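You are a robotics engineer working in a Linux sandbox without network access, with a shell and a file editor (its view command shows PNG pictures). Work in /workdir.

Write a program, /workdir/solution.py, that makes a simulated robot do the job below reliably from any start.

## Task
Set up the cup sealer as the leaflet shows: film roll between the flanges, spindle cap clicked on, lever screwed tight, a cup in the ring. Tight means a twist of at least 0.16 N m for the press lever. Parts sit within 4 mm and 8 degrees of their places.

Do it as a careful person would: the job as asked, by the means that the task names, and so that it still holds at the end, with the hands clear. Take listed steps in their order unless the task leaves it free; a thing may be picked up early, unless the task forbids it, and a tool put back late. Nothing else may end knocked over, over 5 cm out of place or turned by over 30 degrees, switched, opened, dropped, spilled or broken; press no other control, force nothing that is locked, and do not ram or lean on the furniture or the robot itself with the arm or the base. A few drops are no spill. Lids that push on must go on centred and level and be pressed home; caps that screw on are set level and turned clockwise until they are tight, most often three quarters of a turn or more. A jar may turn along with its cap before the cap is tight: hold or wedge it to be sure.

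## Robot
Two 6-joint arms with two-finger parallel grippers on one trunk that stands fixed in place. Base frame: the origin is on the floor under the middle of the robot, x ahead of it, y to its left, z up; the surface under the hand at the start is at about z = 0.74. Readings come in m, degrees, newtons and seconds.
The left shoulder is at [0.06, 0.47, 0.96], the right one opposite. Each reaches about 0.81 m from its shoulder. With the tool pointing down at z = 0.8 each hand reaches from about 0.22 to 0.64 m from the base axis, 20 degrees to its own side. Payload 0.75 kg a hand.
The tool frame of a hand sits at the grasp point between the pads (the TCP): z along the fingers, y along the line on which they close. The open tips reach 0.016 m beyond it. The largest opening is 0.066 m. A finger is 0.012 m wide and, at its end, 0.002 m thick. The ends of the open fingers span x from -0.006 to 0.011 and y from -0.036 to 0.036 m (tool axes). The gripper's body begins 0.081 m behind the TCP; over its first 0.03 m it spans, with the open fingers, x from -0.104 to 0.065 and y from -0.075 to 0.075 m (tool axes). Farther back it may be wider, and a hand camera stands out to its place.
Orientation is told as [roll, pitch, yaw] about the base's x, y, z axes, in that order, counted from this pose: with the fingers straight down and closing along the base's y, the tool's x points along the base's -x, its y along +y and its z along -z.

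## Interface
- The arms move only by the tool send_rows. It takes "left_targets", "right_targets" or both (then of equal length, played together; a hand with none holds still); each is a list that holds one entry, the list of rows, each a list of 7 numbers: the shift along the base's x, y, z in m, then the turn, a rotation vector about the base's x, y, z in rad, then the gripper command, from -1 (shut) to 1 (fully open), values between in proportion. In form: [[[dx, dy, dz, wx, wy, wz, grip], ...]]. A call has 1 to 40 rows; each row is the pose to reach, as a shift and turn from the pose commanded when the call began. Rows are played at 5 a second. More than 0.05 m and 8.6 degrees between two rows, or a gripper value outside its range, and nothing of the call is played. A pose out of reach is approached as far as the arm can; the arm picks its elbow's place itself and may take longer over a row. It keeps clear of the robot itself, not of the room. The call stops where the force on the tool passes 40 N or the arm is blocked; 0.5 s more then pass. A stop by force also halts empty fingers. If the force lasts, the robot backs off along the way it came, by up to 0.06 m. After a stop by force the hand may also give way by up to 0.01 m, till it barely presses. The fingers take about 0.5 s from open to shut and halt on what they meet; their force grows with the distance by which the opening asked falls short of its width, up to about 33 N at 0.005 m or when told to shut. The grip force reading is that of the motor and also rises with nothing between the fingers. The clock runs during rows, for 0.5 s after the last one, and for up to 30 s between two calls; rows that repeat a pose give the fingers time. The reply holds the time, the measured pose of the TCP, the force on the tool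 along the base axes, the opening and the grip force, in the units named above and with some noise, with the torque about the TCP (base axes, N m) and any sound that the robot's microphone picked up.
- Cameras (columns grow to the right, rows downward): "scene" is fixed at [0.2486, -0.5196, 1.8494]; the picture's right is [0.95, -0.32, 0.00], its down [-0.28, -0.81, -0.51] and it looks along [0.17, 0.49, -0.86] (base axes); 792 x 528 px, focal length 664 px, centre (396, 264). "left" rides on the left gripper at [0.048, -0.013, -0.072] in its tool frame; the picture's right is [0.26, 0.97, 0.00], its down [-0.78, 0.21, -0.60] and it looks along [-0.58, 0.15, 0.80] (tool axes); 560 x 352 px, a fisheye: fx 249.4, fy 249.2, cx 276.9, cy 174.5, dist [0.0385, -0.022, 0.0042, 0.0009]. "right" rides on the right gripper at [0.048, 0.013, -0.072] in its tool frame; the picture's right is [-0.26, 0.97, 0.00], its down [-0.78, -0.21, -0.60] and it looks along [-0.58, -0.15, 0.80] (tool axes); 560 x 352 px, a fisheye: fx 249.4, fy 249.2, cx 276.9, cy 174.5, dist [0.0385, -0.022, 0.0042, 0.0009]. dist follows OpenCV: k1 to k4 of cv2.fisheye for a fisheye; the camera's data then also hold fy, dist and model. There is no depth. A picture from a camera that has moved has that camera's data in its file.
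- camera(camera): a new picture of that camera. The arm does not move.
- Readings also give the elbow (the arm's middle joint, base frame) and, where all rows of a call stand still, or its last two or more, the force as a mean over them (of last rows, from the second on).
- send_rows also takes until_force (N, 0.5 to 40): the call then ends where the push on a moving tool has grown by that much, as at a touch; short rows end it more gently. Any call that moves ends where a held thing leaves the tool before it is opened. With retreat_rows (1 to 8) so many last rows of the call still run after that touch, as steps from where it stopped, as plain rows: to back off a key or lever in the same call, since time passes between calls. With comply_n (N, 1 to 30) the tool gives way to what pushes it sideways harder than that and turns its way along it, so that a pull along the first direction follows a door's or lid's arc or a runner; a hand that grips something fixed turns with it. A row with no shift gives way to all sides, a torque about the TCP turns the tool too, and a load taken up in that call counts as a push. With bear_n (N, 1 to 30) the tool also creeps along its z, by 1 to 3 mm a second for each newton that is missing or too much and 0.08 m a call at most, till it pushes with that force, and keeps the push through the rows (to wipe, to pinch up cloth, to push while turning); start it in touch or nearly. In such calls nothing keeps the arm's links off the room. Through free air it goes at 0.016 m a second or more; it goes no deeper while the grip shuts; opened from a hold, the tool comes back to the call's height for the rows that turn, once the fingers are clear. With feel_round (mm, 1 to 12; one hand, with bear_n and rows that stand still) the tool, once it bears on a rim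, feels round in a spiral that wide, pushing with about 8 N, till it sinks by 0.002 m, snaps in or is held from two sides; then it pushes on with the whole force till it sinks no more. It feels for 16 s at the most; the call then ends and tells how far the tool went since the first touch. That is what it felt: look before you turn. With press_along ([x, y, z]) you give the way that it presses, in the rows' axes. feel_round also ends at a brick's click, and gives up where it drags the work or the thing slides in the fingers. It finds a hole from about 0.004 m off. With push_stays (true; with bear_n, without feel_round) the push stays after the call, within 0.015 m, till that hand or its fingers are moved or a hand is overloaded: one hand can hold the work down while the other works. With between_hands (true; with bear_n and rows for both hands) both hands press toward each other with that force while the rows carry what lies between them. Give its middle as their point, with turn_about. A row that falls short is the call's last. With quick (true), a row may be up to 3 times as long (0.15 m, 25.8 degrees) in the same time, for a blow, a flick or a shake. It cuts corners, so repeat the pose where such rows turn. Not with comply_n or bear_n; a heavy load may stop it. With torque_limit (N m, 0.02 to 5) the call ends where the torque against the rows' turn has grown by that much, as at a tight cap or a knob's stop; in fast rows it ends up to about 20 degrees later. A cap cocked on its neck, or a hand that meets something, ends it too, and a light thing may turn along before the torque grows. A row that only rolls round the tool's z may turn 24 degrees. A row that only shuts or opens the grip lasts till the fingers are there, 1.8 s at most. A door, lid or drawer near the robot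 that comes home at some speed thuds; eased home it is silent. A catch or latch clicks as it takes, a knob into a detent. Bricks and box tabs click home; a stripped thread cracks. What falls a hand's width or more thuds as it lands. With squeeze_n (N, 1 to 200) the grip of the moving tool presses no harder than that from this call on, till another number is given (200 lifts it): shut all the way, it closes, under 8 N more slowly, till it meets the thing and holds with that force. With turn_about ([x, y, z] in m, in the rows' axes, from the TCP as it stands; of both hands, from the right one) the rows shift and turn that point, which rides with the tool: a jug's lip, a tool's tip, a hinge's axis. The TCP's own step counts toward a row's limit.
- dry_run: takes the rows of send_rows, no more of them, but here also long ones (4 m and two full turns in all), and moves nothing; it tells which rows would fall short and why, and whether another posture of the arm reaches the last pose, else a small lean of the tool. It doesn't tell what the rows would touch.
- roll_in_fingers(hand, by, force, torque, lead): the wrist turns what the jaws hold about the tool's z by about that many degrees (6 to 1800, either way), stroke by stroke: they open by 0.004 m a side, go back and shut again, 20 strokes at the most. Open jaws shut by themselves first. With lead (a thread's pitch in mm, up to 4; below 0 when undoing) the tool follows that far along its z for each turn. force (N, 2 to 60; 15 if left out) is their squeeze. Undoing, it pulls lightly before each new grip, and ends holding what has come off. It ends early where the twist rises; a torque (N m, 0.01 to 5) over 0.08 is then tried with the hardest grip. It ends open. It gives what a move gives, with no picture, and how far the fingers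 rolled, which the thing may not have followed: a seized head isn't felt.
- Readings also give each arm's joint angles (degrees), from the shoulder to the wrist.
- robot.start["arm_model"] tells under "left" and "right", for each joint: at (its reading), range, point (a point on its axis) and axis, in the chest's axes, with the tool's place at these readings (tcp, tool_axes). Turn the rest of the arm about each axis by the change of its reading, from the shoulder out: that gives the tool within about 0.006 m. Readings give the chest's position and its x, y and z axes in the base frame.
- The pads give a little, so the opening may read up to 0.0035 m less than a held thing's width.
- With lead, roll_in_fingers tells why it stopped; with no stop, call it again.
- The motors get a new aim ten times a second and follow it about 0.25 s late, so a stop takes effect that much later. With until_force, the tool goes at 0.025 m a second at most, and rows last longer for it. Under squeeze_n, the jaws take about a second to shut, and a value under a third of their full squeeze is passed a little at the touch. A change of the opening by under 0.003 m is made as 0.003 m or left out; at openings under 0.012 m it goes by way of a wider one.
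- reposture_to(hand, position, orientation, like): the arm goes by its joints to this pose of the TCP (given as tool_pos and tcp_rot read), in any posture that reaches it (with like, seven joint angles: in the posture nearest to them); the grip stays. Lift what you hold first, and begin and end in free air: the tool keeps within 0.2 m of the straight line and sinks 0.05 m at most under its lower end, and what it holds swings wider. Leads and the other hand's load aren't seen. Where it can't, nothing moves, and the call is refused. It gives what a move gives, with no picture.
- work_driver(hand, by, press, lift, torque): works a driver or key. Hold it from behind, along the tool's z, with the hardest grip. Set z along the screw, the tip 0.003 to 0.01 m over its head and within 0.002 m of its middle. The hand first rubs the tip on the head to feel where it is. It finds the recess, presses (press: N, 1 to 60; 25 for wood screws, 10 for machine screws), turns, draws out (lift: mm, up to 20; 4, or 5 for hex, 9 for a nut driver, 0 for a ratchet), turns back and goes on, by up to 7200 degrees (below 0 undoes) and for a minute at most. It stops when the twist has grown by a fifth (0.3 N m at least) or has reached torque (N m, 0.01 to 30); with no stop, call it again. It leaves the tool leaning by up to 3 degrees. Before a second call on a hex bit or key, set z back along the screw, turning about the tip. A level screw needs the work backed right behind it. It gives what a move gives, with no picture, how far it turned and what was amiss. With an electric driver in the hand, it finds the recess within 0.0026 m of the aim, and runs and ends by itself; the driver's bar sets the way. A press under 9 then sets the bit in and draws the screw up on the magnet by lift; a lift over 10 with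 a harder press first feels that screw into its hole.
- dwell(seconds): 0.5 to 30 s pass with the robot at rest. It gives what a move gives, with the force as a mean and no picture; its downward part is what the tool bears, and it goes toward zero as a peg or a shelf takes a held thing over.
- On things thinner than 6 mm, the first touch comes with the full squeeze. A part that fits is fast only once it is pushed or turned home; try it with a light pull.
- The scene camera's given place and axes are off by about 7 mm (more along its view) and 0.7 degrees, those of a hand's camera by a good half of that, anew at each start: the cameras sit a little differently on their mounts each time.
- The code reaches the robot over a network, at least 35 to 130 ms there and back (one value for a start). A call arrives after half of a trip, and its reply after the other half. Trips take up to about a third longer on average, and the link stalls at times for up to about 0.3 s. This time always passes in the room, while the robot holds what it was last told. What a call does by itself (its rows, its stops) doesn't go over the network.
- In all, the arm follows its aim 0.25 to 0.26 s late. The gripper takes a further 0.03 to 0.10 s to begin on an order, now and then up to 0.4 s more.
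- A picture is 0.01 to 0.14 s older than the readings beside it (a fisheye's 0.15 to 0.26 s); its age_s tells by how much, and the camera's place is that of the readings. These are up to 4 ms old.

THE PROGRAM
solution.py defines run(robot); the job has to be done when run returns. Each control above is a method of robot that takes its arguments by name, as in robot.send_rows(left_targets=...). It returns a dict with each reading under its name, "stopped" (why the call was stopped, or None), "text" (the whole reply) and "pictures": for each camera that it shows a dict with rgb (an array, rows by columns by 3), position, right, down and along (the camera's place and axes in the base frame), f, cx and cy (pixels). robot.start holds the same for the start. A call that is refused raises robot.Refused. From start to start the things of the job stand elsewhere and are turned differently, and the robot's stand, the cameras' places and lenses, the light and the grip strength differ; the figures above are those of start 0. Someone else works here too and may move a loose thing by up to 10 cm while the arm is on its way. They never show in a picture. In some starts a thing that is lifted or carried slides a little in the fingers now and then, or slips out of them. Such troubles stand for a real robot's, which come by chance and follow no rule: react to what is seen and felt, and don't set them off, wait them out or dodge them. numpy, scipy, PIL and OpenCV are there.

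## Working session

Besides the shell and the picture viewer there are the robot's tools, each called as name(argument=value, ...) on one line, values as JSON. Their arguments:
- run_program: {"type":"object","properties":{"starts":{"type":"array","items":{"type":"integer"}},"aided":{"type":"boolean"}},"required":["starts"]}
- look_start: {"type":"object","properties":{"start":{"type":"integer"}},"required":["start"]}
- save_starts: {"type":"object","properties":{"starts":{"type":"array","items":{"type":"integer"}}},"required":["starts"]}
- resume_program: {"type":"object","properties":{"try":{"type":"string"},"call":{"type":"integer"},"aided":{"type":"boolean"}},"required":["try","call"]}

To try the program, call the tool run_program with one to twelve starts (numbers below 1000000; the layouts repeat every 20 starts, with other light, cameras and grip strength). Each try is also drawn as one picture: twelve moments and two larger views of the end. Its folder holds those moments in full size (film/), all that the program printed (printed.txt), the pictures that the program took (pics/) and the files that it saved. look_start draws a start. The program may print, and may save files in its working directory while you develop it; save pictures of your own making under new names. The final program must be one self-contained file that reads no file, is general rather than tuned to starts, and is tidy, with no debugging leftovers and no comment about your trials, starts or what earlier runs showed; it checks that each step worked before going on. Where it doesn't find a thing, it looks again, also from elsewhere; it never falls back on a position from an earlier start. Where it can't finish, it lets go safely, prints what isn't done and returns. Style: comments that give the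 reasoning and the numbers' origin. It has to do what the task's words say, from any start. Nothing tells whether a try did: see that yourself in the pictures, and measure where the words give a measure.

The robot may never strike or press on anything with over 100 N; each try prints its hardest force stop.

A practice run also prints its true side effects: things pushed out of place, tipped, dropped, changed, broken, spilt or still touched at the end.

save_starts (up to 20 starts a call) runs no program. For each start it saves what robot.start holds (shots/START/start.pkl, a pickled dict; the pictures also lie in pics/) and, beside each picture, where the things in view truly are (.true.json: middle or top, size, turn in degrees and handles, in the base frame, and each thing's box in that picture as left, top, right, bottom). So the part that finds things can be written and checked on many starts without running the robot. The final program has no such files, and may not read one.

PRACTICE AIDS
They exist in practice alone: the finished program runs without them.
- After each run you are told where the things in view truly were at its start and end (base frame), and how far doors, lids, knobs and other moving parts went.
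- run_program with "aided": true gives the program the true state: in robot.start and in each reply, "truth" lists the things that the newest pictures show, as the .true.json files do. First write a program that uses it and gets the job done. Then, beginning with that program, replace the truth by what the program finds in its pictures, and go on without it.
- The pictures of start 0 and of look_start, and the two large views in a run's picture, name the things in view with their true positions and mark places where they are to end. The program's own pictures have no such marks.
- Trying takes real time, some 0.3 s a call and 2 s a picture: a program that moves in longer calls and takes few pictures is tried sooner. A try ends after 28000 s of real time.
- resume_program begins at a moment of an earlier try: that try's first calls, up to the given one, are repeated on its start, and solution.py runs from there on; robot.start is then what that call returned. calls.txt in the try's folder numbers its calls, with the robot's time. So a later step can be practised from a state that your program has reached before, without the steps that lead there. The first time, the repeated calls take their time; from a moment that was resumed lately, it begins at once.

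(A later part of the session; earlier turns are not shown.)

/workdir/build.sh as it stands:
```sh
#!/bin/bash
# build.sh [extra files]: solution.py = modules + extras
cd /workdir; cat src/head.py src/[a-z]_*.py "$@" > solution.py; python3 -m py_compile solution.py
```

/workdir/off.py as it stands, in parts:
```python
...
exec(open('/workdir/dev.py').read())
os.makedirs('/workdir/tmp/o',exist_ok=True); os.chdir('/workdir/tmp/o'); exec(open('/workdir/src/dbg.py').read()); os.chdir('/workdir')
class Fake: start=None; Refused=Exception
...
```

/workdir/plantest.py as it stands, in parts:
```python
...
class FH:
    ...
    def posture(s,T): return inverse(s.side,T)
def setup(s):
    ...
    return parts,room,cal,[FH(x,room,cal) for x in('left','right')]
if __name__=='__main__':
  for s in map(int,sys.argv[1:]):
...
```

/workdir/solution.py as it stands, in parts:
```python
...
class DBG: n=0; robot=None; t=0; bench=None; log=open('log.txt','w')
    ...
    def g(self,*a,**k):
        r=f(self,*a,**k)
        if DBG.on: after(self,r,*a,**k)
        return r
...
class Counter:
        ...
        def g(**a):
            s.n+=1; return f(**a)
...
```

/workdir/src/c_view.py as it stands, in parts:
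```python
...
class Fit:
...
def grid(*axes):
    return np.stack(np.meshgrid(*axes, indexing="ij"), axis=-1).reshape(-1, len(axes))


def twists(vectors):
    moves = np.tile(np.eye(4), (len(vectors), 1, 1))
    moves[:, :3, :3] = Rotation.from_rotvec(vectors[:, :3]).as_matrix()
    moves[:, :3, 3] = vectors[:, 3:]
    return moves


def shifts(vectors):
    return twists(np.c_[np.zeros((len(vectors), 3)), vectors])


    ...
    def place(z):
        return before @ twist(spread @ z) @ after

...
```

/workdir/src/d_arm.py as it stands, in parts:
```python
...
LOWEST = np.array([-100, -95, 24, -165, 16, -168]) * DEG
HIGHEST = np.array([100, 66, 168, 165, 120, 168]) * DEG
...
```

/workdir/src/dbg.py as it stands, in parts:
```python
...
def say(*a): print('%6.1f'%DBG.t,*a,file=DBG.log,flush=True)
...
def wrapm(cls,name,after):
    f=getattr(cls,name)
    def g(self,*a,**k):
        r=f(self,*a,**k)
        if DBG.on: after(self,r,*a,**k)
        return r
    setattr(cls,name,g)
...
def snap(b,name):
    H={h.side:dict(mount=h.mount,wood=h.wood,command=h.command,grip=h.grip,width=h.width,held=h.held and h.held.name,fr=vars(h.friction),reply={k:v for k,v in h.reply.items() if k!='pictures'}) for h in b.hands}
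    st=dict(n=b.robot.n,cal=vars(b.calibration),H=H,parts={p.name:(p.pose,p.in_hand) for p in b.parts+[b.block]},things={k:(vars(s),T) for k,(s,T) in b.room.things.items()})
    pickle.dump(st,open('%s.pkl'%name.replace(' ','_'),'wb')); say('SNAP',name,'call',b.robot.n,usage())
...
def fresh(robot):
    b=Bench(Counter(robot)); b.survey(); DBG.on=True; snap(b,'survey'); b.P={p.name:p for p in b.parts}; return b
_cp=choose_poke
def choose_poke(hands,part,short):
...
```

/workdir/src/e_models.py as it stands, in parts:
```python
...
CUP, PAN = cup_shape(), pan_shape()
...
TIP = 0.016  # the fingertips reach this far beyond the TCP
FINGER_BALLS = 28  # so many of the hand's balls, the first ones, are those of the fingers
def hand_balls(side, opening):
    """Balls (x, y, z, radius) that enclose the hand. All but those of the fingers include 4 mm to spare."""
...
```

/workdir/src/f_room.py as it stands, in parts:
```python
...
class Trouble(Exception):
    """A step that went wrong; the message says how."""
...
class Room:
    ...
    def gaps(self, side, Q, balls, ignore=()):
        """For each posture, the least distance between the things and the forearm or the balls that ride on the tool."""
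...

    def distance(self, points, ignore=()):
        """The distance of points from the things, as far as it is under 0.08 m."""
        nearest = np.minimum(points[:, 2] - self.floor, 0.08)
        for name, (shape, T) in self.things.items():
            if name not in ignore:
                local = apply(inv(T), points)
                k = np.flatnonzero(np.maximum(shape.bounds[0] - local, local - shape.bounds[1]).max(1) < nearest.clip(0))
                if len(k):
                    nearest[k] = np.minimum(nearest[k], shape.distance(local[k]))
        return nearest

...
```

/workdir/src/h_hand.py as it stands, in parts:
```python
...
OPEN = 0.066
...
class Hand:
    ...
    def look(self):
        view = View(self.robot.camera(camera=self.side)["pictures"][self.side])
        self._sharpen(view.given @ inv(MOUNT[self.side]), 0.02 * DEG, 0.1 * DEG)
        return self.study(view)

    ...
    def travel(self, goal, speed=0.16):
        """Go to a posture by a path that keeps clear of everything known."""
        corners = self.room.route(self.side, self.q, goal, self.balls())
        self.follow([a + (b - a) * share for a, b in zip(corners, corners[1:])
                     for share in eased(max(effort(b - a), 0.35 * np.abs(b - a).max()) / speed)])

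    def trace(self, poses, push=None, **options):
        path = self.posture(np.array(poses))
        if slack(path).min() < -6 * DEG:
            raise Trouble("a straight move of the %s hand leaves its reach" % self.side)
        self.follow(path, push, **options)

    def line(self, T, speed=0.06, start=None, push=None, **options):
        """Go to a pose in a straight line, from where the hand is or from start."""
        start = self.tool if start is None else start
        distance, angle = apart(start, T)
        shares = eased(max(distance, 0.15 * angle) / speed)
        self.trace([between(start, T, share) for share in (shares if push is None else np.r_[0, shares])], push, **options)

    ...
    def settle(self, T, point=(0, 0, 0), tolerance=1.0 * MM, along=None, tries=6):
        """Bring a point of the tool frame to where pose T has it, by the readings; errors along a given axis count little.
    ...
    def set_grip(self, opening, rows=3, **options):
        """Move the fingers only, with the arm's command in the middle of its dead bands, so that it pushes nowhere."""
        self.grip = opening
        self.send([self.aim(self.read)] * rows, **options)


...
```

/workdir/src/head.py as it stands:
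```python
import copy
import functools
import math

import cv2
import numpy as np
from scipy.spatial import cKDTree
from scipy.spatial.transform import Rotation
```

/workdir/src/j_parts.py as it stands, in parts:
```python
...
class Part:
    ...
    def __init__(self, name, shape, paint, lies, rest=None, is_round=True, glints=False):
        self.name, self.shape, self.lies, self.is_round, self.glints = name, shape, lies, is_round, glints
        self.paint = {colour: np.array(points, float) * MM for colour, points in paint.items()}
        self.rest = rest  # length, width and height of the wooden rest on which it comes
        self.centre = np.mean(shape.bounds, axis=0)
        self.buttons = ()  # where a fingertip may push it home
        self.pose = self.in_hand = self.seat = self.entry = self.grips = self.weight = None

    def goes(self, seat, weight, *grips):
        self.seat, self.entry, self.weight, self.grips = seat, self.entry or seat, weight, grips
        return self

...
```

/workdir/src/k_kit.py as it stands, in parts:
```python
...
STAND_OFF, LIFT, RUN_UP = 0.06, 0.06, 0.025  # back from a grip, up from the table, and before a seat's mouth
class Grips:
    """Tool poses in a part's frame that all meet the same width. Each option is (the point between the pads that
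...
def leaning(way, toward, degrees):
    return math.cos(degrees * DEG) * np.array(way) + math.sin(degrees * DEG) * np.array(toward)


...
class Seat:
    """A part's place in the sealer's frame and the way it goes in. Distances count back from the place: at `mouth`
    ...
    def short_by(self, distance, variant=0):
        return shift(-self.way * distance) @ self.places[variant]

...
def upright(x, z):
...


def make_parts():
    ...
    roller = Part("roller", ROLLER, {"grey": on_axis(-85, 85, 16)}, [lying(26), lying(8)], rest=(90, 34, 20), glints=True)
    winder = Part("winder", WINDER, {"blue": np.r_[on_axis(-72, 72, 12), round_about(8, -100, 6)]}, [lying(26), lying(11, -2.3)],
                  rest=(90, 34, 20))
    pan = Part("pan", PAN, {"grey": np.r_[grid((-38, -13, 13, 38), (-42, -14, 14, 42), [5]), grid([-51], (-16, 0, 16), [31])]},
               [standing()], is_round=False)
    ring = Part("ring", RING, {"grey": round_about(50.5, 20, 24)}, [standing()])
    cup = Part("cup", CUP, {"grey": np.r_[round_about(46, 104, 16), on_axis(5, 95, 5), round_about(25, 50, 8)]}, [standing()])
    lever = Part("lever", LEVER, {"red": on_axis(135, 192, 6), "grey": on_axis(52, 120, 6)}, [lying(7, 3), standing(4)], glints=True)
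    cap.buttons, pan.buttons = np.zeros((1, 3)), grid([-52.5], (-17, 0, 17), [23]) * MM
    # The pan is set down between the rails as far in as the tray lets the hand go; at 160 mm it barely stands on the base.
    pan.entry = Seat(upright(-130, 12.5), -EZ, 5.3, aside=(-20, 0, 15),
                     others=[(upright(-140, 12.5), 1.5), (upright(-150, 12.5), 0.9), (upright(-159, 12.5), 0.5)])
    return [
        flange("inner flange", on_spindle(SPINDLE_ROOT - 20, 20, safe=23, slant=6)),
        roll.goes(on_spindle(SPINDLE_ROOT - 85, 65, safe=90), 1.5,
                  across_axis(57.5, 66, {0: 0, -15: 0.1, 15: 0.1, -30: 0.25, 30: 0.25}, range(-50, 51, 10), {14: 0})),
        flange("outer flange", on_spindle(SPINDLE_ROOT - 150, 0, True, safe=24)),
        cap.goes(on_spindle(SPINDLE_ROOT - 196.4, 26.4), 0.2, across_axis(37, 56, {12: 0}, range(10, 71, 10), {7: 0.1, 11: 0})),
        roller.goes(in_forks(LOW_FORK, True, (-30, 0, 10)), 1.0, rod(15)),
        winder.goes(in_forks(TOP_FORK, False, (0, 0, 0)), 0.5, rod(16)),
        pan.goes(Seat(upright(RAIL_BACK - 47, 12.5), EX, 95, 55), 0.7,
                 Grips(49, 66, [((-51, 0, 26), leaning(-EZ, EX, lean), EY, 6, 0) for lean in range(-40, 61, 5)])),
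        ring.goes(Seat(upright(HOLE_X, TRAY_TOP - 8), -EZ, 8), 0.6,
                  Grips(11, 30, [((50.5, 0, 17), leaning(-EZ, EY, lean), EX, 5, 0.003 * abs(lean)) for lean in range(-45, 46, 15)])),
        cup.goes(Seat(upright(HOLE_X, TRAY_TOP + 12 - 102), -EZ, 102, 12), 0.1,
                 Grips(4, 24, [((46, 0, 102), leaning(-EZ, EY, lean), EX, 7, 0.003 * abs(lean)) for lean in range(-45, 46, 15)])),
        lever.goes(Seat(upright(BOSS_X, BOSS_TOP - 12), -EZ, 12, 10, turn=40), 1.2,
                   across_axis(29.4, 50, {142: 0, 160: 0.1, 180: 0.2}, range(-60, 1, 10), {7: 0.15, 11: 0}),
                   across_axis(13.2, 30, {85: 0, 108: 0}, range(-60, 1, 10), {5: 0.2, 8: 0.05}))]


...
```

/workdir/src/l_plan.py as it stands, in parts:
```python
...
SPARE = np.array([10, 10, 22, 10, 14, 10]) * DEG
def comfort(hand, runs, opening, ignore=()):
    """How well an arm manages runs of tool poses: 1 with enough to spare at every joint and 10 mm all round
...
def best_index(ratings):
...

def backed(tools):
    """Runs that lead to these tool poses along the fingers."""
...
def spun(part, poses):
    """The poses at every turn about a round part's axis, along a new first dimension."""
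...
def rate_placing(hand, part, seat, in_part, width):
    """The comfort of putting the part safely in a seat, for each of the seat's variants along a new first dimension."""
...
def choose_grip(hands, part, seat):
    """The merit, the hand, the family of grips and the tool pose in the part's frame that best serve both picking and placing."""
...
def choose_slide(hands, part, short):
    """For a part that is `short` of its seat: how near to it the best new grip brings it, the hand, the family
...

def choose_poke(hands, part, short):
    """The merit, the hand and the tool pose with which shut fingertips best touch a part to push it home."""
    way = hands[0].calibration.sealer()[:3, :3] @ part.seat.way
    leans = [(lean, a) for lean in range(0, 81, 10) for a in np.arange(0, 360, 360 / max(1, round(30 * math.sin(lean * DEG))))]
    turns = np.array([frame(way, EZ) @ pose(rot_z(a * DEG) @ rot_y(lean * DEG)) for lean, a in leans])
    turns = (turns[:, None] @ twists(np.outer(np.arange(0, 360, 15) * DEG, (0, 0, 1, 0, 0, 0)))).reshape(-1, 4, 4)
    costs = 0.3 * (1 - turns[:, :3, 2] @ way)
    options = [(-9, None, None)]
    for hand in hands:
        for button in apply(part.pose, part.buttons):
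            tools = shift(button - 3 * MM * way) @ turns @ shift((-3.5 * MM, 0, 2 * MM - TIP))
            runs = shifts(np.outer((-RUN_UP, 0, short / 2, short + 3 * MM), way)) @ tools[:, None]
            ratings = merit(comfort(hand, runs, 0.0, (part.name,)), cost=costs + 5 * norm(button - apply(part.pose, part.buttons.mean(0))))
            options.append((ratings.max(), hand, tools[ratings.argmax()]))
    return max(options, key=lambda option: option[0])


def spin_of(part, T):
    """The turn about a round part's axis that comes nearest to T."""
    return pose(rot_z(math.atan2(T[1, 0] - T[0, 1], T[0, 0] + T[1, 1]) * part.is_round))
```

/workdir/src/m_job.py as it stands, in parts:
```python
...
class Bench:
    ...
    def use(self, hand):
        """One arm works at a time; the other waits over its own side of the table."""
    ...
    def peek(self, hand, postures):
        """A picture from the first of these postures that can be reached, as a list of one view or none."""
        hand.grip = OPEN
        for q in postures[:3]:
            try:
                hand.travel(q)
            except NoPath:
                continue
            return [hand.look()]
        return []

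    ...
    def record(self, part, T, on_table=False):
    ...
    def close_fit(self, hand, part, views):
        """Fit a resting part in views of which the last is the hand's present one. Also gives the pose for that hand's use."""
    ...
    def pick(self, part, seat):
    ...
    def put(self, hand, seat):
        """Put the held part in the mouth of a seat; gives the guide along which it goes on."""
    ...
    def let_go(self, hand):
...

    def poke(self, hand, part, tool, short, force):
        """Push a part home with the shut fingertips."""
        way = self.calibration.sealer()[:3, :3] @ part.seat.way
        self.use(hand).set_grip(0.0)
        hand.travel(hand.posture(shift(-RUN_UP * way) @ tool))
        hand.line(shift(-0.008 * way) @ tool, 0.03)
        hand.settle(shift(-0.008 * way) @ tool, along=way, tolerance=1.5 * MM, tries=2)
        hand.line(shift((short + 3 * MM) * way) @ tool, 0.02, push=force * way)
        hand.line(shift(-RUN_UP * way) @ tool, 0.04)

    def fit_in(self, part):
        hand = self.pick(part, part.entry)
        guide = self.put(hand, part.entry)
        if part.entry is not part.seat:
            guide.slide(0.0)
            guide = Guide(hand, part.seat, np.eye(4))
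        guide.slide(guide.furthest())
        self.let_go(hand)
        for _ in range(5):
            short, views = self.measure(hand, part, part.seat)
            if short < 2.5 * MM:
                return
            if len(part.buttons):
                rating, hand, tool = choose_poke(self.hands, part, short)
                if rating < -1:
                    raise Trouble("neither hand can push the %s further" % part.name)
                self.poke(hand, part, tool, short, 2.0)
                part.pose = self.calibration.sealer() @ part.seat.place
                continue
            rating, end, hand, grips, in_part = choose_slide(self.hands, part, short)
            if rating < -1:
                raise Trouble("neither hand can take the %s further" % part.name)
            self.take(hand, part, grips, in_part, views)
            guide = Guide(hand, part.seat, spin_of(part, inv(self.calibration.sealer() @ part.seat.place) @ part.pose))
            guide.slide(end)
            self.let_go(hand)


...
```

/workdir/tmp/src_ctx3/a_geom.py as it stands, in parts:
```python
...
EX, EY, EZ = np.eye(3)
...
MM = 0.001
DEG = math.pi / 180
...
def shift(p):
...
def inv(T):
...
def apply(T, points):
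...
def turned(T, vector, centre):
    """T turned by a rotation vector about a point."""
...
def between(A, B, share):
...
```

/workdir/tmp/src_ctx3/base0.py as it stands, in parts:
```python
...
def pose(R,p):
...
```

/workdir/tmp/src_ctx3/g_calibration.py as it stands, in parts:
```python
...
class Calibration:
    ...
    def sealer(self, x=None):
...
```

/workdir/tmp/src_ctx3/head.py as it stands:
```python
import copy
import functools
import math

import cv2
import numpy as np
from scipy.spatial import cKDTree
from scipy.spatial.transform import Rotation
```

```bash
cd /workdir && python3 - <<'E'
p='src/k_kit.py'; s=open(p).read()
s=s.replace('''for lean in range(-40, 61, 5)])),
''','''for lean in range(-40, 61, 5)]),
                 Grips(2.5, 18, [((-51.2, -0.25 * lean, 25), leaning(-EZ, EY, lean), EX, 5, 0.001 * abs(lean)) for lean in range(-70, 71, 5)])),
''')
open(p,'w').write(s)
E
cat > t.py <<'E'
exec(open('plantest.py').read().split("if __name__")[0])
for s in range(20):
    parts,room,cal,hands=setup(s); t=time.time()
    for q in parts[:6]: room.things[q.name]=(q.shape,cal.sealer()@q.seat.place)
    q=parts[6]; G=q.grips; o='S %.2f %.2f yaw %4.0f '%(*cal.sealer()[:2,3],math.degrees(math.atan2(q.pose[1,0],q.pose[0,0])))
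    for f in G:
        q.grips=[f]; r,h,g,ip=choose_grip(hands,q,q.entry)
        if r>-1:
            pl=rate_placing(h,q,q.entry,spun(q,ip[None]),g.width)[...,0]; v=best_index(pl)[0]
            o+='| %s %.2f v%d %4.0f '%(h.side[0],r,v,math.degrees(math.asin(ip[G.index(f),2])))
        else: o+='| -------------- '
    q.pose=cal.sealer()@q.entry.places[2]
    for f in G:
        q.grips=[f]; r,e,h,g,ip=choose_slide(hands,q,.04)
        o+='|| %s %.2f to %.0f %4.0f'%(h.side[0],r,e*1000,math.degrees(math.asin(ip[G.index(f),2]))) if r>-1 else '|| ------'
    print('%2d'%s,o,flush=True)
E
python3 t.py
```

```text
 0 S 0.43 0.10 yaw -175 | -------------- | -------------- || ------|| ------
 1 S 0.44 0.05 yaw   37 | l 0.43 v3    0 | -------------- || ------|| ------
 2 S 0.48 -0.00 yaw   49 | l 0.80 v0   25 | -------------- || r 0.07 to 24   20|| r 0.19 to 0   65
 3 S 0.49 0.11 yaw   24 | l 0.44 v3    0 | -------------- || l 0.46 to 24   20|| r 0.21 to 0   65
 4 S 0.49 0.05 yaw  -56 | l 1.13 v1   20 | -------------- || l 0.41 to 24   20|| r 0.21 to 0   65
 5 S 0.48 0.05 yaw -151 | l 0.43 v3    0 | -------------- || r -0.03 to 24   20|| r 0.21 to 0   65
 6 S 0.48 0.10 yaw  147 | l 1.00 v2   10 | -------------- || l -0.04 to 24   20|| r 0.21 to 0   65
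 7 S 0.48 0.05 yaw  -82 | l 1.14 v1   20 | -------------- || l 0.02 to 24   20|| r 0.21 to 0   65
 8 S 0.49 -0.00 yaw   43 | l 1.13 v1   20 | -------------- || r 0.45 to 24   20|| r 0.19 to 0   65
 9 S 0.48 0.09 yaw  -93 | l 1.12 v1   20 | -------------- || l -0.15 to 24   15|| r 0.21 to 0   65
10 S 0.48 0.10 yaw  -18 | l 0.43 v3    0 | l -0.06 v1  -60 || l 0.15 to 24   20|| r 0.21 to 0   65
11 S 0.49 0.10 yaw  -65 | l 1.14 v1   20 | -------------- || l 0.46 to 24   20|| r 0.21 to 0   65
12 S 0.48 0.10 yaw  -13 | l 0.44 v3    0 | l 0.02 v1  -60 || l 0.05 to 24   20|| r 0.21 to 0   65
13 S 0.48 0.10 yaw   93 | l 1.13 v1   20 | -------------- || l -0.14 to 24   15|| r 0.21 to 0   65
14 S 0.49 0.10 yaw   22 | l 0.57 v3    5 | l 0.05 v1  -60 || l 0.48 to 24   20|| r 0.21 to 0   65
15 S 0.49 0.11 yaw  170 | -------------- | -------------- || l 0.30 to 24   20|| r 0.21 to 0   65
16 S 0.49 0.10 yaw  -75 | l 1.14 v1   20 | -------------- || l 0.46 to 24   20|| r 0.21 to 0   65
17 S 0.48 0.11 yaw   79 | l 1.08 v0   25 | -------------- || l -0.16 to 24   15|| r 0.21 to 0   65
18 S 0.48 0.05 yaw   97 | l 1.11 v1   20 | -------------- || l -0.15 to 24   15|| r 0.21 to 0   65
19 S 0.48 0.10 yaw  132 | l 1.14 v1   20 | -------------- || l 0.13 to 24   20|| r 0.21 to 0   65
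```

```bash
cd /workdir && cat > t.py <<'E'
exec(open('plantest.py').read().split("if __name__")[0])
Rs=Rotation.random(120000,random_state=0).as_matrix(); Rs=Rs[(Rs[:,2,2]<-.1)&(Rs[:,0,2]>-.2)]; TT=np.tile(np.eye(4),(len(Rs),1,1)); TT[:,:3,:3]=Rs
for s in (0,1,7,2):
  parts,room,cal,hands=setup(s)
  for q in parts[:6]: room.things[q.name]=(q.shape,cal.sealer()@q.seat.place)
  for x in (-211,-195,-178,-161):
   for op in (0,.066):
    o='%d x%d op%2d'%(s,x,op*1000)
    for h in hands:
      best=(-9,)
      for y in (-20,0,20):
       for f in ((0,) if op==0 else (-1,1)):
        T=shift(apply(cal.sealer(),np.array([x-3,y,36])*MM))@TT@shift((-3.5*MM,f*op/2,2*MM-TIP)); Q=h.posture(T)
        ok=(np.minimum(Q-LOWEST,HIGHEST-Q)/SPARE).min(1)>.6; room.things['pan']=(PAN,cal.sealer()@upright(x+52.5+4,12.5))
        B=hand_balls(h.side,op); B[:FINGER_BALLS,3]-=6*MM; B[:FINGER_BALLS,3]-=4*MM*(B[:FINGER_BALLS,2]>-.01)
        g=room.gaps(h.side,Q[ok],B)
        if len(g) and g.max()>best[0]: k=g.argmax(); best=(g[k],y,T[ok][k][:3,2],T[ok][k][:3,0],(g>.006).sum())
      o+=' | %s gap %4.1f y%3d z%s x%s n%d'%(h.side[0],best[0]*1000,best[1],best[2].round(2),best[3].round(1),best[4]) if len(best)>1 else ' | none'
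    print(o,flush=True)
E
python3 t.py
```

```text
0 x-211 op 0 | l gap  9.0 y-20 z[ 0.09 -0.12 -0.99] x[-1.  -0.  -0.1] n8 | r gap  8.7 y  0 z[ 0.06  0.07 -1.  ] x[-1.  -0.  -0.1] n7
0 x-211 op66 | l gap  9.4 y  0 z[ 0.11  0.23 -0.97] x[-1.   0.1 -0.1] n27 | r gap  9.7 y-20 z[ 0.15  0.42 -0.89] x[-1.  -0.1 -0.2] n33
0 x-195 op 0 | l gap  4.3 y-20 z[ 0.21 -0.16 -0.96] x[-1.  -0.2 -0.2] n0 | r gap  4.1 y  0 z[ 0.19  0.08 -0.98] x[-1.   0.  -0.2] n0
0 x-195 op66 | l gap  8.0 y-20 z[ 0.2  -0.11 -0.97] x[-1.  -0.1 -0.2] n4 | r gap 10.4 y-20 z[ 0.22  0.23 -0.95] x[-1.   0.1 -0.2] n15
0 x-178 op 0 | l gap  6.4 y 20 z[-0.04 -0.95 -0.29] x[-0.6  0.3 -0.7] n1 | r gap  7.4 y-20 z[ 0.04  0.93 -0.36] x[-0.7 -0.2 -0.7] n1
0 x-178 op66 | l gap  6.8 y 20 z[ 0.09 -0.9  -0.43] x[-0.3  0.4 -0.9] n4 | r gap  9.4 y-20 z[ 0.14  0.86 -0.49] x[-0.1 -0.5 -0.9] n17
0 x-161 op 0 | l gap 10.3 y 20 z[ 0.12 -0.92 -0.37] x[-0.7  0.2 -0.7] n16 | r gap 10.6 y-20 z[ 0.13  0.93 -0.35] x[-0.8 -0.1 -0.6] n21
0 x-161 op66 | l gap  9.5 y 20 z[ 0.18 -0.94 -0.28] x[ 0.5  0.3 -0.8] n23 | r gap 10.2 y-20 z[ 0.16  0.86 -0.49] x[-0.1 -0.5 -0.9] n21
1 x-211 op 0 | l gap  9.0 y-20 z[ 0.09 -0.12 -0.99] x[-1.  -0.  -0.1] n9 | r gap  8.9 y 20 z[ 0.12  0.1  -0.99] x[-1.   0.1 -0.1] n15
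1 x-211 op66 | l gap  9.7 y-20 z[ 0.11 -0.14 -0.98] x[-1.  -0.2 -0.1] n23 | r gap  9.9 y-20 z[ 0.15  0.2  -0.97] x[-1.   0.1 -0.1] n42
1 x-195 op 0 | l gap  4.3 y  0 z[ 0.21 -0.16 -0.96] x[-1.  -0.2 -0.2] n0 | r gap  4.1 y 20 z[ 0.19  0.08 -0.98] x[-1.   0.  -0.2] n0
1 x-195 op66 | l gap  8.0 y-20 z[ 0.2  -0.11 -0.97] x[-1.  -0.1 -0.2] n4 | r gap 10.4 y-20 z[ 0.22  0.23 -0.95] x[-1.   0.1 -0.2] n17
1 x-178 op 0 | l gap  6.5 y 20 z[-0.04 -0.95 -0.29] x[-0.6  0.3 -0.7] n2 | r gap  8.9 y-20 z[ 0.04  0.93 -0.36] x[-0.7 -0.2 -0.7] n4
1 x-178 op66 | l gap  8.2 y 20 z[ 0.19 -0.8  -0.56] x[-0.3  0.5 -0.8] n15 | r gap  8.7 y-20 z[ 0.02  0.89 -0.46] x[-0.  -0.5 -0.9] n17
1 x-161 op 0 | l gap 10.4 y 20 z[ 0.12 -0.92 -0.37] x[-0.7  0.2 -0.7] n22 | r gap 11.3 y-20 z[ 0.19  0.89 -0.4 ] x[-0.8 -0.1 -0.6] n24
1 x-161 op66 | l gap 11.5 y 20 z[ 0.3  -0.89 -0.34] x[ 0.3  0.4 -0.8] n25 | r gap 10.2 y-20 z[ 0.16  0.86 -0.49] x[-0.1 -0.5 -0.9] n21
7 x-211 op 0 | l gap 11.2 y 20 z[ 0.13 -0.89 -0.43] x[-0.9  0.1 -0.5] n298 | r gap 11.3 y-20 z[ 0.11  0.89 -0.44] x[-0.9 -0.1 -0.4] n229
7 x-211 op66 | l gap 14.1 y-20 z[ 0.42  0.41 -0.81] x[-0.6 -0.6 -0.6] n312 | r gap 13.6 y-20 z[ 0.36  0.28 -0.89] x[-0.7 -0.5 -0.5] n265
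7 x-195 op 0 | l gap 12.6 y-20 z[ 0.49  0.41 -0.77] x[-0.7 -0.3 -0.6] n249 | r gap 12.5 y-20 z[ 0.46  0.12 -0.88] x[-0.8  0.5 -0.3] n334
7 x-195 op66 | l gap 14.9 y 20 z[ 0.3  -0.89 -0.34] x[ 0.3  0.4 -0.8] n311 | r gap 14.0 y-20 z[ 0.55  0.32 -0.77] x[-0.6 -0.5 -0.6] n287
7 x-178 op 0 | l gap 13.1 y  0 z[ 0.64  0.34 -0.68] x[-0.7 -0.2 -0.7] n415 | r gap 13.1 y-20 z[ 0.63 -0.12 -0.77] x[-0.7  0.4 -0.6] n477
7 x-178 op66 | l gap 15.4 y 20 z[ 0.61 -0.58 -0.54] x[-0.2  0.6 -0.8] n516 | r gap 15.7 y-20 z[ 0.62  0.6  -0.51] x[-0.1 -0.6 -0.8] n512
7 x-161 op 0 | l gap 13.6 y 20 z[ 0.76  0.01 -0.65] x[-0.7 -0.1 -0.8] n576 | r gap 13.6 y-20 z[ 0.74  0.17 -0.65] x[-0.7  0.1 -0.7] n503
7 x-161 op66 | l gap 15.1 y 20 z[ 0.73 -0.42 -0.53] x[-0.3  0.5 -0.8] n458 | r gap 14.9 y-20 z[ 0.69  0.47 -0.55] x[-0.4 -0.4 -0.8] n476
Still running in the background as job /tmp/bash_jobs.1000/dd543f1f7ba5 (pid 3951).
```

```bash
cd /workdir && kill -- -$(cat /tmp/bash_jobs.1000/dd543f1f7ba5/pid) 2>/dev/null; python3 - <<'E'
p='src/k_kit.py'; s=open(p).read()
s=s.replace(''',
                 Grips(2.5, 18, [((-51.2, -0.25 * lean, 25), leaning(-EZ, EY, lean), EX, 5, 0.001 * abs(lean)) for lean in range(-70, 71, 5)])),
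''','''),
''')
s=s.replace("    cap.buttons, pan.buttons = np.zeros((1, 3)), grid([-52.5], (-17, 0, 17), [23]) * MM\n",
"    cap.buttons, cap.spread = np.zeros((1, 3)), 0.0\n    pan.buttons, pan.spread = grid([-52.5], (-19, 0, 19), [23.5]) * MM, OPEN\n")
open(p,'w').write(s)
p='src/j_parts.py'; s=open(p).read()
s=s.replace("        self.buttons = ()  # where a fingertip may push it home\n","        self.buttons, self.spread = (), 0.0  # where a fingertip may push it home, and the hand's opening for that\n")
open(p,'w').write(s)

p='src/l_plan.py'; s=open(p).read()
a=s.index('def choose_poke'); b=s.index('def spin_of')
s=s[:a]+'''class Poke:
    """A push with a fingertip that brings a part, `short` of its seat, nearer to it. Under the tray the hand's lean
    has to change on the way, so the best start is bred from random ones and then followed as far as it goes."""

    STEP, GAP = 0.008, 0.005

    def __init__(self, hand, part, short):
        self.hand, self.part, self.lots = hand, part, np.random.default_rng(2)
        self.way = hand.calibration.sealer()[:3, :3] @ part.seat.way
        turns = twists(np.c_[Rotation.random(9000, random_state=2).as_rotvec(), np.zeros((9000, 3))])
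        turns = turns[(turns[:, 2, 2] < 0.1) & (turns[:, :3, 2] @ self.way > 0)]
        buttons = apply(part.pose, part.buttons)[self.lots.integers(len(part.buttons), size=len(turns))]
        tips = np.outer(self.lots.choice((-0.5, 0.5), len(turns)), (0, part.spread, 0)) + (3.5 * MM, 0, TIP - 2 * MM)
        for scatter in np.array([8, 4, 2, 1.5]) * DEG:
            tools, costs = self._touching(turns, buttons, tips)
            runs = np.concatenate([self._along(tools, [min(short, self.STEP)]), backed(shift(-self.GAP * self.way) @ tools)], axis=1)
            ratings = np.minimum(comfort(hand, runs, part.spread, (part.name,)), 1.2) - costs
            best = np.repeat(np.argsort(-ratings)[:40], 12)
            self.rating, self.path = ratings[best[0]], [tools[best[0]]]
            turn, button, tip = turns[best[0]], buttons[best[0]], tips[best[0]]
            turns, buttons, tips = self._scattered(turns[best], scatter), buttons[best], tips[best]
        self.end = short
        for gone in np.linspace(0, short, math.ceil(short / self.STEP) + 1)[1:]:
            turns = self._scattered(np.tile(turn, (120, 1, 1)), 3 * DEG)
            tools, costs = self._touching(turns, button[None], tip[None])
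            tools = self._along(tools, [gone])
            ratings = np.minimum(comfort(hand, tools, part.spread, (part.name,)), 1.2) - costs - 0.01 * (np.arange(120) > 0)
            if ratings.max() < min(0.4, self.rating - 0.1):
                break
            turn, self.end, self.rating = turns[ratings.argmax()], short - gone, min(self.rating, ratings.max())
            self.path.append(tools[ratings.argmax(), 0])
        self.merit = self.rating - 0.3 * (self.end > 0) - self.end / short if self.rating > 0 and self.end < short else -9

    def _scattered(self, turns, scatter):
        """The turns, all but the first a little changed."""
        changes = self.lots.normal(0, scatter, (len(turns), 6)) * (1, 1, 1, 0, 0, 0)
        changes[0] = 0
        return twists(changes) @ turns

    def _along(self, tools, distances):
        return shifts(np.outer(distances, self.way)) @ tools[:, None]

    def _touching(self, turns, buttons, tips):
        """The tool poses at which the fingers just touch the part, and their costs: a straight push is best,
        and it has to be the tip that touches."""
        tools, left = shifts(buttons - 0.02 * self.way) @ turns @ shifts(-tips), np.full(len(turns), 0.02)
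        balls = hand_balls(self.hand.side, self.part.spread)[:FINGER_BALLS]
        for _ in range(3):
            local = inv(self.part.pose) @ tools
            centres = balls[:, :3] @ local[:, :3, :3].transpose(0, 2, 1) + local[:, None, :3, 3]
            gaps = (self.part.shape.distance(centres.reshape(-1, 3)).reshape(len(tools), -1) - balls[:, 3]).min(1)
            tools[:, :3, 3] += np.outer(gaps, self.way)
            left -= gaps
        return tools, 0.15 * (1 - turns[:, :3, 2] @ self.way) + 100 * np.maximum(left - 0.012, 0)


'''+s[b:]
open(p,'w').write(s)

p='src/m_job.py'; s=open(p).read()
a=s.index('    def poke(self'); b=s.index('    def fit_in')
s=s[:a]+'''    def poke(self, part, short, views, press):
        """Push a part on with a fingertip. At its seat, press(hand, tool pose, way) does the rest."""
        poke = max((Poke(hand, part, short) for hand in self.hands), key=lambda poke: poke.merit)
        if poke.merit < -1:
            raise Trouble("neither hand can push the %s further" % part.name)
        hand, planned = self.use(poke.hand), part.pose
        hand.set_grip(part.spread)
        before, back = shift(-Poke.GAP * poke.way), shift((0, 0, -STAND_OFF))
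        hand.travel(hand.posture(before @ poke.path[0] @ back))
        change = shift(apply(self.close_fit(hand, part, views + [hand.look()]), part.centre) - apply(planned, part.centre))
        path = [change @ T for T in poke.path]
        hand.line(before @ path[0], 0.04)
        hand.settle(before @ path[0], tolerance=1.5 * MM, tries=2)
        hand.trace([before @ path[0]] + [between(a, b, share) for a, b in zip([before @ path[0]] + path, path) for share in (0.5, 1)], poke.way)
        if poke.end == 0:
            press(hand, path[-1], poke.way)
        self.record(part, shift((short - poke.end) * poke.way) @ part.pose)
        hand.line(before @ path[-1], 0.03)
        hand.line(before @ path[-1] @ back, 0.04)

    def set_down(self, hand, place):
        tool = place @ inv(hand.held.in_hand)
        hand.travel(hand.posture(shift(EZ * LIFT) @ tool))
        hand.line(shift(EZ * 0.008) @ tool, 0.04)
        hand.settle(shift(EZ * 0.008) @ tool, tolerance=1.5 * MM, tries=2)
        hand.line(tool, 0.015, push=-0.5 * EZ)
        self.let_go(hand)

    def turn_round(self, part):
        """Set a part down again, turned so that a grip serves for putting it in."""
        trial, places, back = copy.copy(part), [], inv(self.calibration.sealer())
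        for x, y, yaw in grid((-0.04, 0, 0.04, 0.08), (-0.04, 0, 0.04), np.arange(60, 301, 30) * DEG):
            trial.pose = shift((x, y, 0)) @ turned(part.pose, yaw * EZ, part.middle)
            points = apply(trial.pose, part.shape.balls[:, :3]) + 0.02 * EZ
            if self.room.distance(np.r_[points, points - 0.012 * EZ], (part.name, "furniture"), -1).min() > 0.015:
                places.append((back @ trial.pose, min(1.0, choose_grip(self.hands, trial, part.entry)[0]) - 2 * math.hypot(x, y)))
        places = sorted((place for place in places if place[1] > 0), key=lambda place: -place[1])[:12]
        if not places:
            raise Trouble("no grip serves for the %s, however it lies" % part.name)
        seat = Seat(places[0][0], -EZ, 20, others=places[1:])
        hand = self.pick(part, seat)
        variant = best_index(rate_placing(hand, part, seat, inv(part.in_hand)[None], hand.width))[0]
        self.set_down(hand, self.calibration.sealer() @ seat.places[variant])

'''+s[b:]
a=s.index('                rating, hand, tool = choose_poke'); b=s.index('                continue\n            rating, end')
s=s[:a]+'''                self.poke(part, short, views, lambda hand, tool, way: hand.trace([shift(2 * MM * way) @ tool] * 4, 2.5 * way))
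'''+s[b:]
s=s.replace('''    def fit_in(self, part):
        hand = self.pick''','''    def fit_in(self, part):
        if not part.is_round and choose_grip(self.hands, part, part.entry)[0] < 0.3:
            self.turn_round(part)
        hand = self.pick''')
open(p,'w').write(s)
p='src/f_room.py'; s=open(p).read()
s=s.replace('''    def distance(self, points, ignore=()):
        """The distance of points from the things, as far as it is under 0.08 m."""
        nearest = np.minimum(points[:, 2] - self.floor, 0.08)
''','''    def distance(self, points, ignore=(), floor=None):
        """The distance of points from the things and the floor, as far as it is under 0.08 m."""
        nearest = np.minimum(points[:, 2] - (self.floor if floor is None else floor), 0.08)
''')
open(p,'w').write(s)
p='src/dbg.py'; s=open(p).read()
s=s[:s.index('_cp=choose_poke')]+'''wrapm(Poke,'__init__',lambda k,r,h,part,short: say('poke',part.name,h.side,'merit %.2f rating %.2f short %.0f end %.0f'%(k.merit,k.rating,short*1000,k.end*1000),k.path[0][:3,2],k.path[-1][:3,2]))
'''
open(p,'w').write(s)
E
cat > t.py <<'E'
exec(open('plantest.py').read().split("if __name__")[0])
for s in (0,1,2,7,9):
    parts,room,cal,hands=setup(s); t=time.time()
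    for q in parts[:6]: room.things[q.name]=(q.shape,cal.sealer()@q.seat.place)
    q=parts[6]; short=.0496; o=''
    while short>0:
        q.pose=cal.sealer()@q.seat.short_by(short); k=max((Poke(h,q,short) for h in hands),key=lambda k:k.merit)
        o+='| %s %.2f to %.0f %s '%(k.hand.side[0],k.rating,k.end*1000,k.path[0][:3,2].round(1))
        if k.merit<-1: break
        short=k.end
    print('%2d'%s,o,'%.0fs'%(time.time()-t),flush=True)
    q=parts[3]; q.pose=cal.sealer()@q.seat.short_by(.004);k=max((Poke(h,q,.004) for h in hands),key=lambda k:k.merit); print('   cap',k.hand.side,k.rating,k.end,k.path[0][:3,2].round(1))
E
export OMP_NUM_THREADS=1 OPENBLAS_NUM_THREADS=1; timeout 300 python3 t.py
```

```text
 0 | l 0.26 to 14 [ 0.  -0.2 -1. ] | r 0.41 to 0 [ 0.   1.  -0.2]  2s
   cap right 1.19999904830004 0.0 [-0.  1.  0.]
 1 | l 0.52 to 21 [ 0.1 -0.1 -1. ] | r 0.17 to 14 [ 0.3  0.3 -0.9] | l -0.01 to 0 [ 1.  -0.  -0.1]  4s
   cap right 1.1999997901316501 0.0 [-0.  1.  0.]
 2 | l 1.10 to 0 [ 0.3 -0.2 -0.9]  3s
   cap right 1.1999997462013234 0.0 [0. 1. 0.]
 7 | l 1.11 to 0 [ 0.4  0.1 -0.9]  3s
   cap right 1.1990706195253873 0.0 [0.1 1.  0. ]
 9 | l 1.11 to 0 [ 0.4  0.4 -0.8]  3s
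   cap right 1.1980574458111208 0.0 [0.2 1.  0. ]
```

```bash
cd /workdir && cat > src/try1.py <<'E'
def run(robot):
    import os
    s=int(os.getcwd().split('start')[-1])
    b=fresh(robot)
    try:
        if s in (4,9):
            p=b.parts[9]; h=b.pick(p,p.seat); snap(b,'leverup'); g=b.put(h,p.seat); snap(b,'leverin')
        else:
            for p in b.parts[4:9] if s==7 else b.parts[8:3:-1][::1]: b.fit_in(p); snap(b,p.name)
    except Exception:
        print(traceback.format_exc()[-700:])
E
sed -i 's/b.parts\[8:3:-1\]\[::1\]/b.parts[6:9]/' src/try1.py; ./build.sh src/dbg.py src/try1.py
```

```text
(no output)
```

run_program(starts=[7,10,4,9])

```text
start 7: the program ran to its end; ended at 160 s after 53 calls; force stops 0; side effects: sealer guide is still touched; picture: runs/018_start7/film.png
truly, at the start (base frame, m): orange flange middle [0.551, -0.196, 0.788], turned 110.0 degrees; orange flange middle [0.579, -0.274, 0.788], turned 110.0 degrees; film roll middle [0.433, -0.2, 0.776], turned -170.0 degrees; steel roller middle [0.688, 0.29, 0.766], turned 115.0 degrees; blue winder middle [0.578, 0.26, 0.766], turned 172.0 degrees; drip pan middle [0.323, 0.47, 0.756], turned -173.0 degrees; cup ring middle [0.332, 0.28, 0.75], turned -111.0 degrees; plastic cup middle [0.485, 0.29, 0.792], turned -86.0 degrees; spindle cap middle [0.377, -0.316, 0.768], turned -116.0 degrees; press lever middle [0.459, 0.5, 0.753], turned -110.0 degrees; roll rest middle [0.434, -0.2, 0.746], turned -80.0 degrees; cap rest middle [0.377, -0.315, 0.746], turned -116.0 degrees
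truly, at the end (base frame, m): orange flange middle [0.551, -0.196, 0.788], turned 110.0 degrees; orange flange middle [0.579, -0.274, 0.788], turned 110.0 degrees; film roll middle [0.433, -0.2, 0.776], turned -170.0 degrees; steel roller middle [0.687, 0.291, 0.825], turned -180.0 degrees; blue winder middle [0.578, 0.26, 0.766], turned 172.0 degrees; drip pan middle [0.323, 0.47, 0.756], turned -173.0 degrees; cup ring middle [0.332, 0.28, 0.75], turned -111.0 degrees; plastic cup middle [0.485, 0.29, 0.792], turned -86.0 degrees; spindle cap middle [0.377, -0.316, 0.768], turned -116.0 degrees; press lever middle [0.459, 0.5, 0.753], turned -110.0 degrees; roller rest middle [0.687, 0.29, 0.75], turned -56.0 degrees; winder rest middle [0.578, 0.264, 0.75], turned -91.0 degrees; lever block middle [0.49, 0.43, 0.765], turned -90.0 degrees; cap rest middle [0.377, -0.315, 0.746], turned -116.0 degrees
            ~~~~~~~~^^^
  File "solution.py", line 1966, in fit_in
    guide = self.put(hand, part.entry)
  File "solution.py", line 1889, in put
    hand.travel(hand.posture(shift(self.calibration.sealer()[:3, :3] @ seat.aside) @ guide.tool(seat.mouth + RUN_UP)))
    ~~~~~~~~~~~^^^^^^^^^^^^^^^^^^^^^^^^^^^^^^^^^^^^^^^^^^^^^^^^^^^^^^^^^^^^^^^^^^^^^^^^^^^^^^^^^^^^^^^^^^^^^^^^^^^^^^^
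  File "solution.py", line 2079, in g
    r=f(self,*a,**k)
  File "solution.py", line 1114, in travel
    corners = self.room.route(self.side, self.q, goal, self.balls())
  File "solution.py", line 852, in route
    raise NoPath("no free path for the %s arm" % side)
<run_path>.NoPath: no free path for the left arm

start 10: the program ran to its end; ended at 164 s after 57 calls; force stops 0; side effects: sealer pan is still touched; picture: runs/018_start10/film.png
truly, at the start (base frame, m): orange flange middle [0.547, -0.148, 0.788], turned 118.0 degrees; orange flange middle [0.586, -0.221, 0.788], turned 118.0 degrees; film roll middle [0.403, -0.2, 0.776], turned -149.0 degrees; steel roller middle [0.671, 0.326, 0.766], turned 78.0 degrees; blue winder middle [0.592, 0.385, 0.766], turned 93.0 degrees; drip pan middle [0.318, 0.504, 0.756], turned -108.0 degrees; cup ring middle [0.335, 0.293, 0.75], turned -125.0 degrees; plastic cup middle [0.479, 0.324, 0.792], turned -93.0 degrees; spindle cap middle [0.355, -0.342, 0.768], turned -86.0 degrees; press lever middle [0.505, 0.546, 0.753], turned -175.0 degrees; roll rest middle [0.403, -0.2, 0.746], turned -60.0 degrees
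truly, at the end (base frame, m): orange flange middle [0.547, -0.148, 0.788], turned 118.0 degrees; orange flange middle [0.586, -0.221, 0.788], turned 118.0 degrees; film roll middle [0.403, -0.2, 0.776], turned -149.0 degrees; steel roller middle [0.671, 0.326, 0.766], turned 78.0 degrees; blue winder middle [0.592, 0.385, 0.766], turned 93.0 degrees; drip pan middle [0.301, 0.098, 0.821], turned -92.0 degrees; cup ring middle [0.335, 0.293, 0.75], turned -125.0 degrees; plastic cup middle [0.479, 0.324, 0.792], turned -93.0 degrees; spindle cap middle [0.355, -0.342, 0.768], turned -86.0 degrees; press lever middle [0.505, 0.546, 0.753], turned -175.0 degrees; roll rest middle [0.403, -0.2, 0.746], turned -60.0 degrees; flange rest middle [0.567, -0.185, 0.753], turned -62.0 degrees
66, in fit_in
    guide = self.put(hand, part.entry)
  File "solution.py", line 1891, in put
    self.watch(hand, apply(part.pose, seat.nose))
    ~~~~~~~~~~^^^^^^^^^^^^^^^^^^^^^^^^^^^^^^^^^^^
  File "solution.py", line 1864, in watch
    self.use(hand)
    ~~~~~~~~^^^^^^
  File "solution.py", line 1719, in use
    other.travel(PARK[other.side])
    ~~~~~~~~~~~~^^^^^^^^^^^^^^^^^^
  File "solution.py", line 2079, in g
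    r=f(self,*a,**k)
  File "solution.py", line 1114, in travel
    corners = self.room.route(self.side, self.q, goal, self.balls())
  File "solution.py", line 852, in route
    raise NoPath("no free path for the %s arm" % side)
<run_path>.NoPath: no free path for the right arm

start 4: the program ran to its end; ended at 181 s after 61 calls; force stops 0; side effects: sealer lever is still touched; picture: runs/018_start4/film.png
truly, at the start (base frame, m): orange flange middle [0.517, -0.204, 0.788], turned 78.0 degrees; orange flange middle [0.5, -0.285, 0.788], turned 78.0 degrees; film roll middle [0.371, -0.134, 0.776], turned 153.0 degrees; steel roller middle [0.636, 0.313, 0.766], turned 116.0 degrees; blue winder middle [0.565, 0.296, 0.766], turned 90.0 degrees; drip pan middle [0.334, 0.532, 0.756], turned -147.0 degrees; cup ring middle [0.324, 0.269, 0.75], turned -57.0 degrees; plastic cup middle [0.474, 0.261, 0.792], turned -80.0 degrees; spindle cap middle [0.385, -0.283, 0.768], turned -79.0 degrees; press lever middle [0.459, 0.368, 0.753], turned 140.0 degrees; roll rest middle [0.371, -0.134, 0.746], turned -118.0 degrees
truly, at the end (base frame, m): orange flange middle [0.517, -0.204, 0.788], turned 78.0 degrees; orange flange middle [0.5, -0.285, 0.788], turned 78.0 degrees; film roll middle [0.371, -0.134, 0.776], turned 153.0 degrees; steel roller middle [0.636, 0.313, 0.766], turned 116.0 degrees; blue winder middle [0.565, 0.296, 0.766], turned 90.0 degrees; drip pan middle [0.334, 0.532, 0.756], turned -147.0 degrees; cup ring middle [0.324, 0.269, 0.75], turned -57.0 degrees; plastic cup middle [0.474, 0.261, 0.792], turned -80.0 degrees; spindle cap middle [0.385, -0.283, 0.768], turned -79.0 degrees; press lever middle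 [0.527, 0.054, 1.144], turned 140.0 degrees; roll rest middle [0.371, -0.134, 0.746], turned -118.0 degrees; flange rest middle [0.509, -0.245, 0.753], turned -102.0 degrees
Traceback (most recent call last):
  File "solution.py", line 2135, in run
    p=b.parts[9]; h=b.pick(p,p.seat); snap(b,'leverup'); g=b.put(h,p.seat); snap(b,'leverin')
                                                           ~~~~~^^^^^^^^^^
  File "solution.py", line 1891, in put
    self.watch(hand, apply(part.pose, seat.nose))
    ~~~~~~~~~~^^^^^^^^^^^^^^^^^^^^^^^^^^^^^^^^^^^
  File "solution.py", line 1863, in watch
    raise Trouble("the %s is not in the fingers as it was" % hand.held.name)
<run_path>.Trouble: the lever is not in the fingers as it was

start 9: the program did not end by itself; ended at 107 s after 40 calls; force stops 0; side effects: none; picture: runs/018_start9/film.png
truly, at the start (base frame, m): orange flange middle [0.548, -0.15, 0.788], turned 100.0 degrees; orange flange middle [0.563, -0.231, 0.788], turned 100.0 degrees; film roll middle [0.382, -0.119, 0.776], turned -150.0 degrees; steel roller middle [0.733, 0.282, 0.766], turned 60.0 degrees; blue winder middle [0.612, 0.36, 0.766], turned 88.0 degrees; drip pan middle [0.356, 0.446, 0.756], turned 177.0 degrees; cup ring middle [0.355, 0.276, 0.75], turned -90.0 degrees; plastic cup middle [0.492, 0.347, 0.792], turned -116.0 degrees; spindle cap middle [0.496, -0.319, 0.768], turned -116.0 degrees; press lever middle [0.495, 0.51, 0.844], turned -101.0 degrees; roll rest middle [0.382, -0.119, 0.746], turned -61.0 degrees
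truly, at the end (base frame, m): orange flange middle [0.548, -0.15, 0.788], turned 100.0 degrees; orange flange middle [0.563, -0.231, 0.788], turned 100.0 degrees; film roll middle [0.382, -0.119, 0.776], turned -150.0 degrees; steel roller middle [0.733, 0.282, 0.766], turned 60.0 degrees; blue winder middle [0.612, 0.36, 0.766], turned 88.0 degrees; drip pan middle [0.356, 0.446, 0.756], turned 177.0 degrees; cup ring middle [0.355, 0.276, 0.75], turned -90.0 degrees; plastic cup middle [0.492, 0.347, 0.792], turned -116.0 degrees; spindle cap middle [0.496, -0.319, 0.768], turned -116.0 degrees; press lever middle [0.495, 0.51, 0.844], turned -101.0 degrees; lever block middle [0.494, 0.51, 0.765], turned -101.0 degrees; winder rest middle [0.612, 0.364, 0.75], turned -92.0 degrees
```

```bash
cd /workdir; for d in runs/018*; do echo $d; grep -v "travel\|fit f\|  line\|  settle" $d/log.txt | cut -c1-170; done
```

```text
runs/018_start10
 109.5 SNAP survey call 40 wall 559 cpu 109 rss 1156 MB reposture_to 3 send_rows 54 camera 13
 109.5 choose pan 0.47 left 0 p [-51.   0.  36.] z [ 0.  0. -1.]
 109.5 choose pan 0.47 left 0 p [-51.   0.  36.] z [ 0.  0. -1.]
 113.3 choose pan 0.48 left 0 p [-51.   0.  36.] z [ 0.  0. -1.]
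 130.7   grip 49.3 force 26.7
runs/018_start4
 121.2 SNAP survey call 41 wall 564 cpu 105 rss 1085 MB reposture_to 3 send_rows 59 camera 13
 121.2 choose lever 0.17 left 0 p [ -8.5   3.1 160. ] z [ 0.9 -0.3  0. ]
 125.0 choose lever 0.26 left 0 p [ -8.3   3.  143.6] z [ 0.9 -0.3 -0.2]
 149.2   grip 29.1 force 33.4
 152.6 SNAP leverup call 54 wall 588 cpu 107 rss 1085 MB reposture_to 3 send_rows 79 camera 16
runs/018_start7
 123.7 SNAP survey call 41 wall 569 cpu 102 rss 1159 MB reposture_to 3 send_rows 62 camera 13
 123.7 choose roller 0.73 left 0 p [ -6.6  -2.4 -58. ] z [0.9 0.3 0. ]
 132.2 choose roller 0.70 left 0 p [ -6.6  -2.4 -58. ] z [0.9 0.3 0. ]
 155.8   grip 14.6 force 33.3
runs/018_start9
```

```bash
cd /workdir && cat data.py; ls runs/018_start7/pics | head -8; ls runs/018_start7/pics | wc -l; cat runs/018_start7/pics/$(ls runs/018_start7/pics | grep json | sed -n 5p) | head -c 600; python3 -c "import threadpoolctl" ; python3 -c "
import numpy,cv2,scipy,resource;from scipy.spatial import cKDTree;print(numpy.__version__,cv2.__version__,scipy.__version__,resource.getrusage(0).ru_maxrss/1024)"; free -m
```

```text
from dev import *
def run_of(s): return '%s_start%d'%('008' if s in(0,2) else '009' if s<11 else '010',s)
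def load(run):
    D=pickle.load(open(f'runs/{run}/log.pkl','rb')); V=[]
    cal=Calibration(0,0,0); cal.x=D['cal']; cal.P=D['P']; S=cal.sealer(); room=Room(); room.things['sealer']=(SEALER,S); room.things['leaflet']=(LEAFLET,D['leaflet'])
    for l in D['log']:
        v=View(l['pic']); v.usable&=~finger_mask(v,l['mount'],l['opening']); v.tag=l['tag']; v.side=l['side']
        v.pose=cal.tool(l['side'],l['read'])@l['mount']; v.blockers=dict(room.things); v.doubt=np.diag(cal.LEFT_OVER); V.append(v)
    L=refit_leaflet([v for v in V if v.side=='right'],D['leaflet']); D['dl']=apart(L,D['leaflet']); D['leaflet']=L; room.things['leaflet']=(LEAFLET,L)
    for v in V: v.blockers['leaflet']=(LEAFLET,L)
    for side in SENSE:
        vs=[v for v in V if v.side==side]; w=wood_tone(vs)
        for v in vs: v.wood=w
    return D,V,cal,room

def find_all(V):
    F=Finder(V); parts=make_parts(); found=[]
    for p in parts:
        f=F.find(p,found,12 if 'flange' in p.name else 8); p.f=f
        if f is None: continue
        p.pose=f.pose; found.append(p)
        for v in V: v.blockers[p.name]=(p.shape,p.pose)
    return parts
000_left.json
000_left.png
000_right.json
000_right.png
000_scene.json
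000_scene.png
006_right.json
006_right.png
48
{"position": [0.4808, -0.272, 1.1859], "right": [0.1574, -0.6745, -0.7213], "down": [-0.9854, -0.1558, -0.0694], "along": [-0.0656, 0.7216, -0.6891], "f": 249.4, "cx": 276.9, "cy": 174.5, "fy": 249.2, "dist": [0.0385, -0.022, 0.0042, 0.0009], "model": "fisheye", "age_s": 0.219}2.3.5 4.12.0 1.16.1 76.91796875
               total        used        free      shared  buff/cache   available
Mem:            3984         375        3517          13         310        3609
Swap:              0           0           0Traceback (most recent call last):
  File "<string>", line 1, in <module>
    import threadpoolctl
ModuleNotFoundError: No module named 'threadpoolctl'
```

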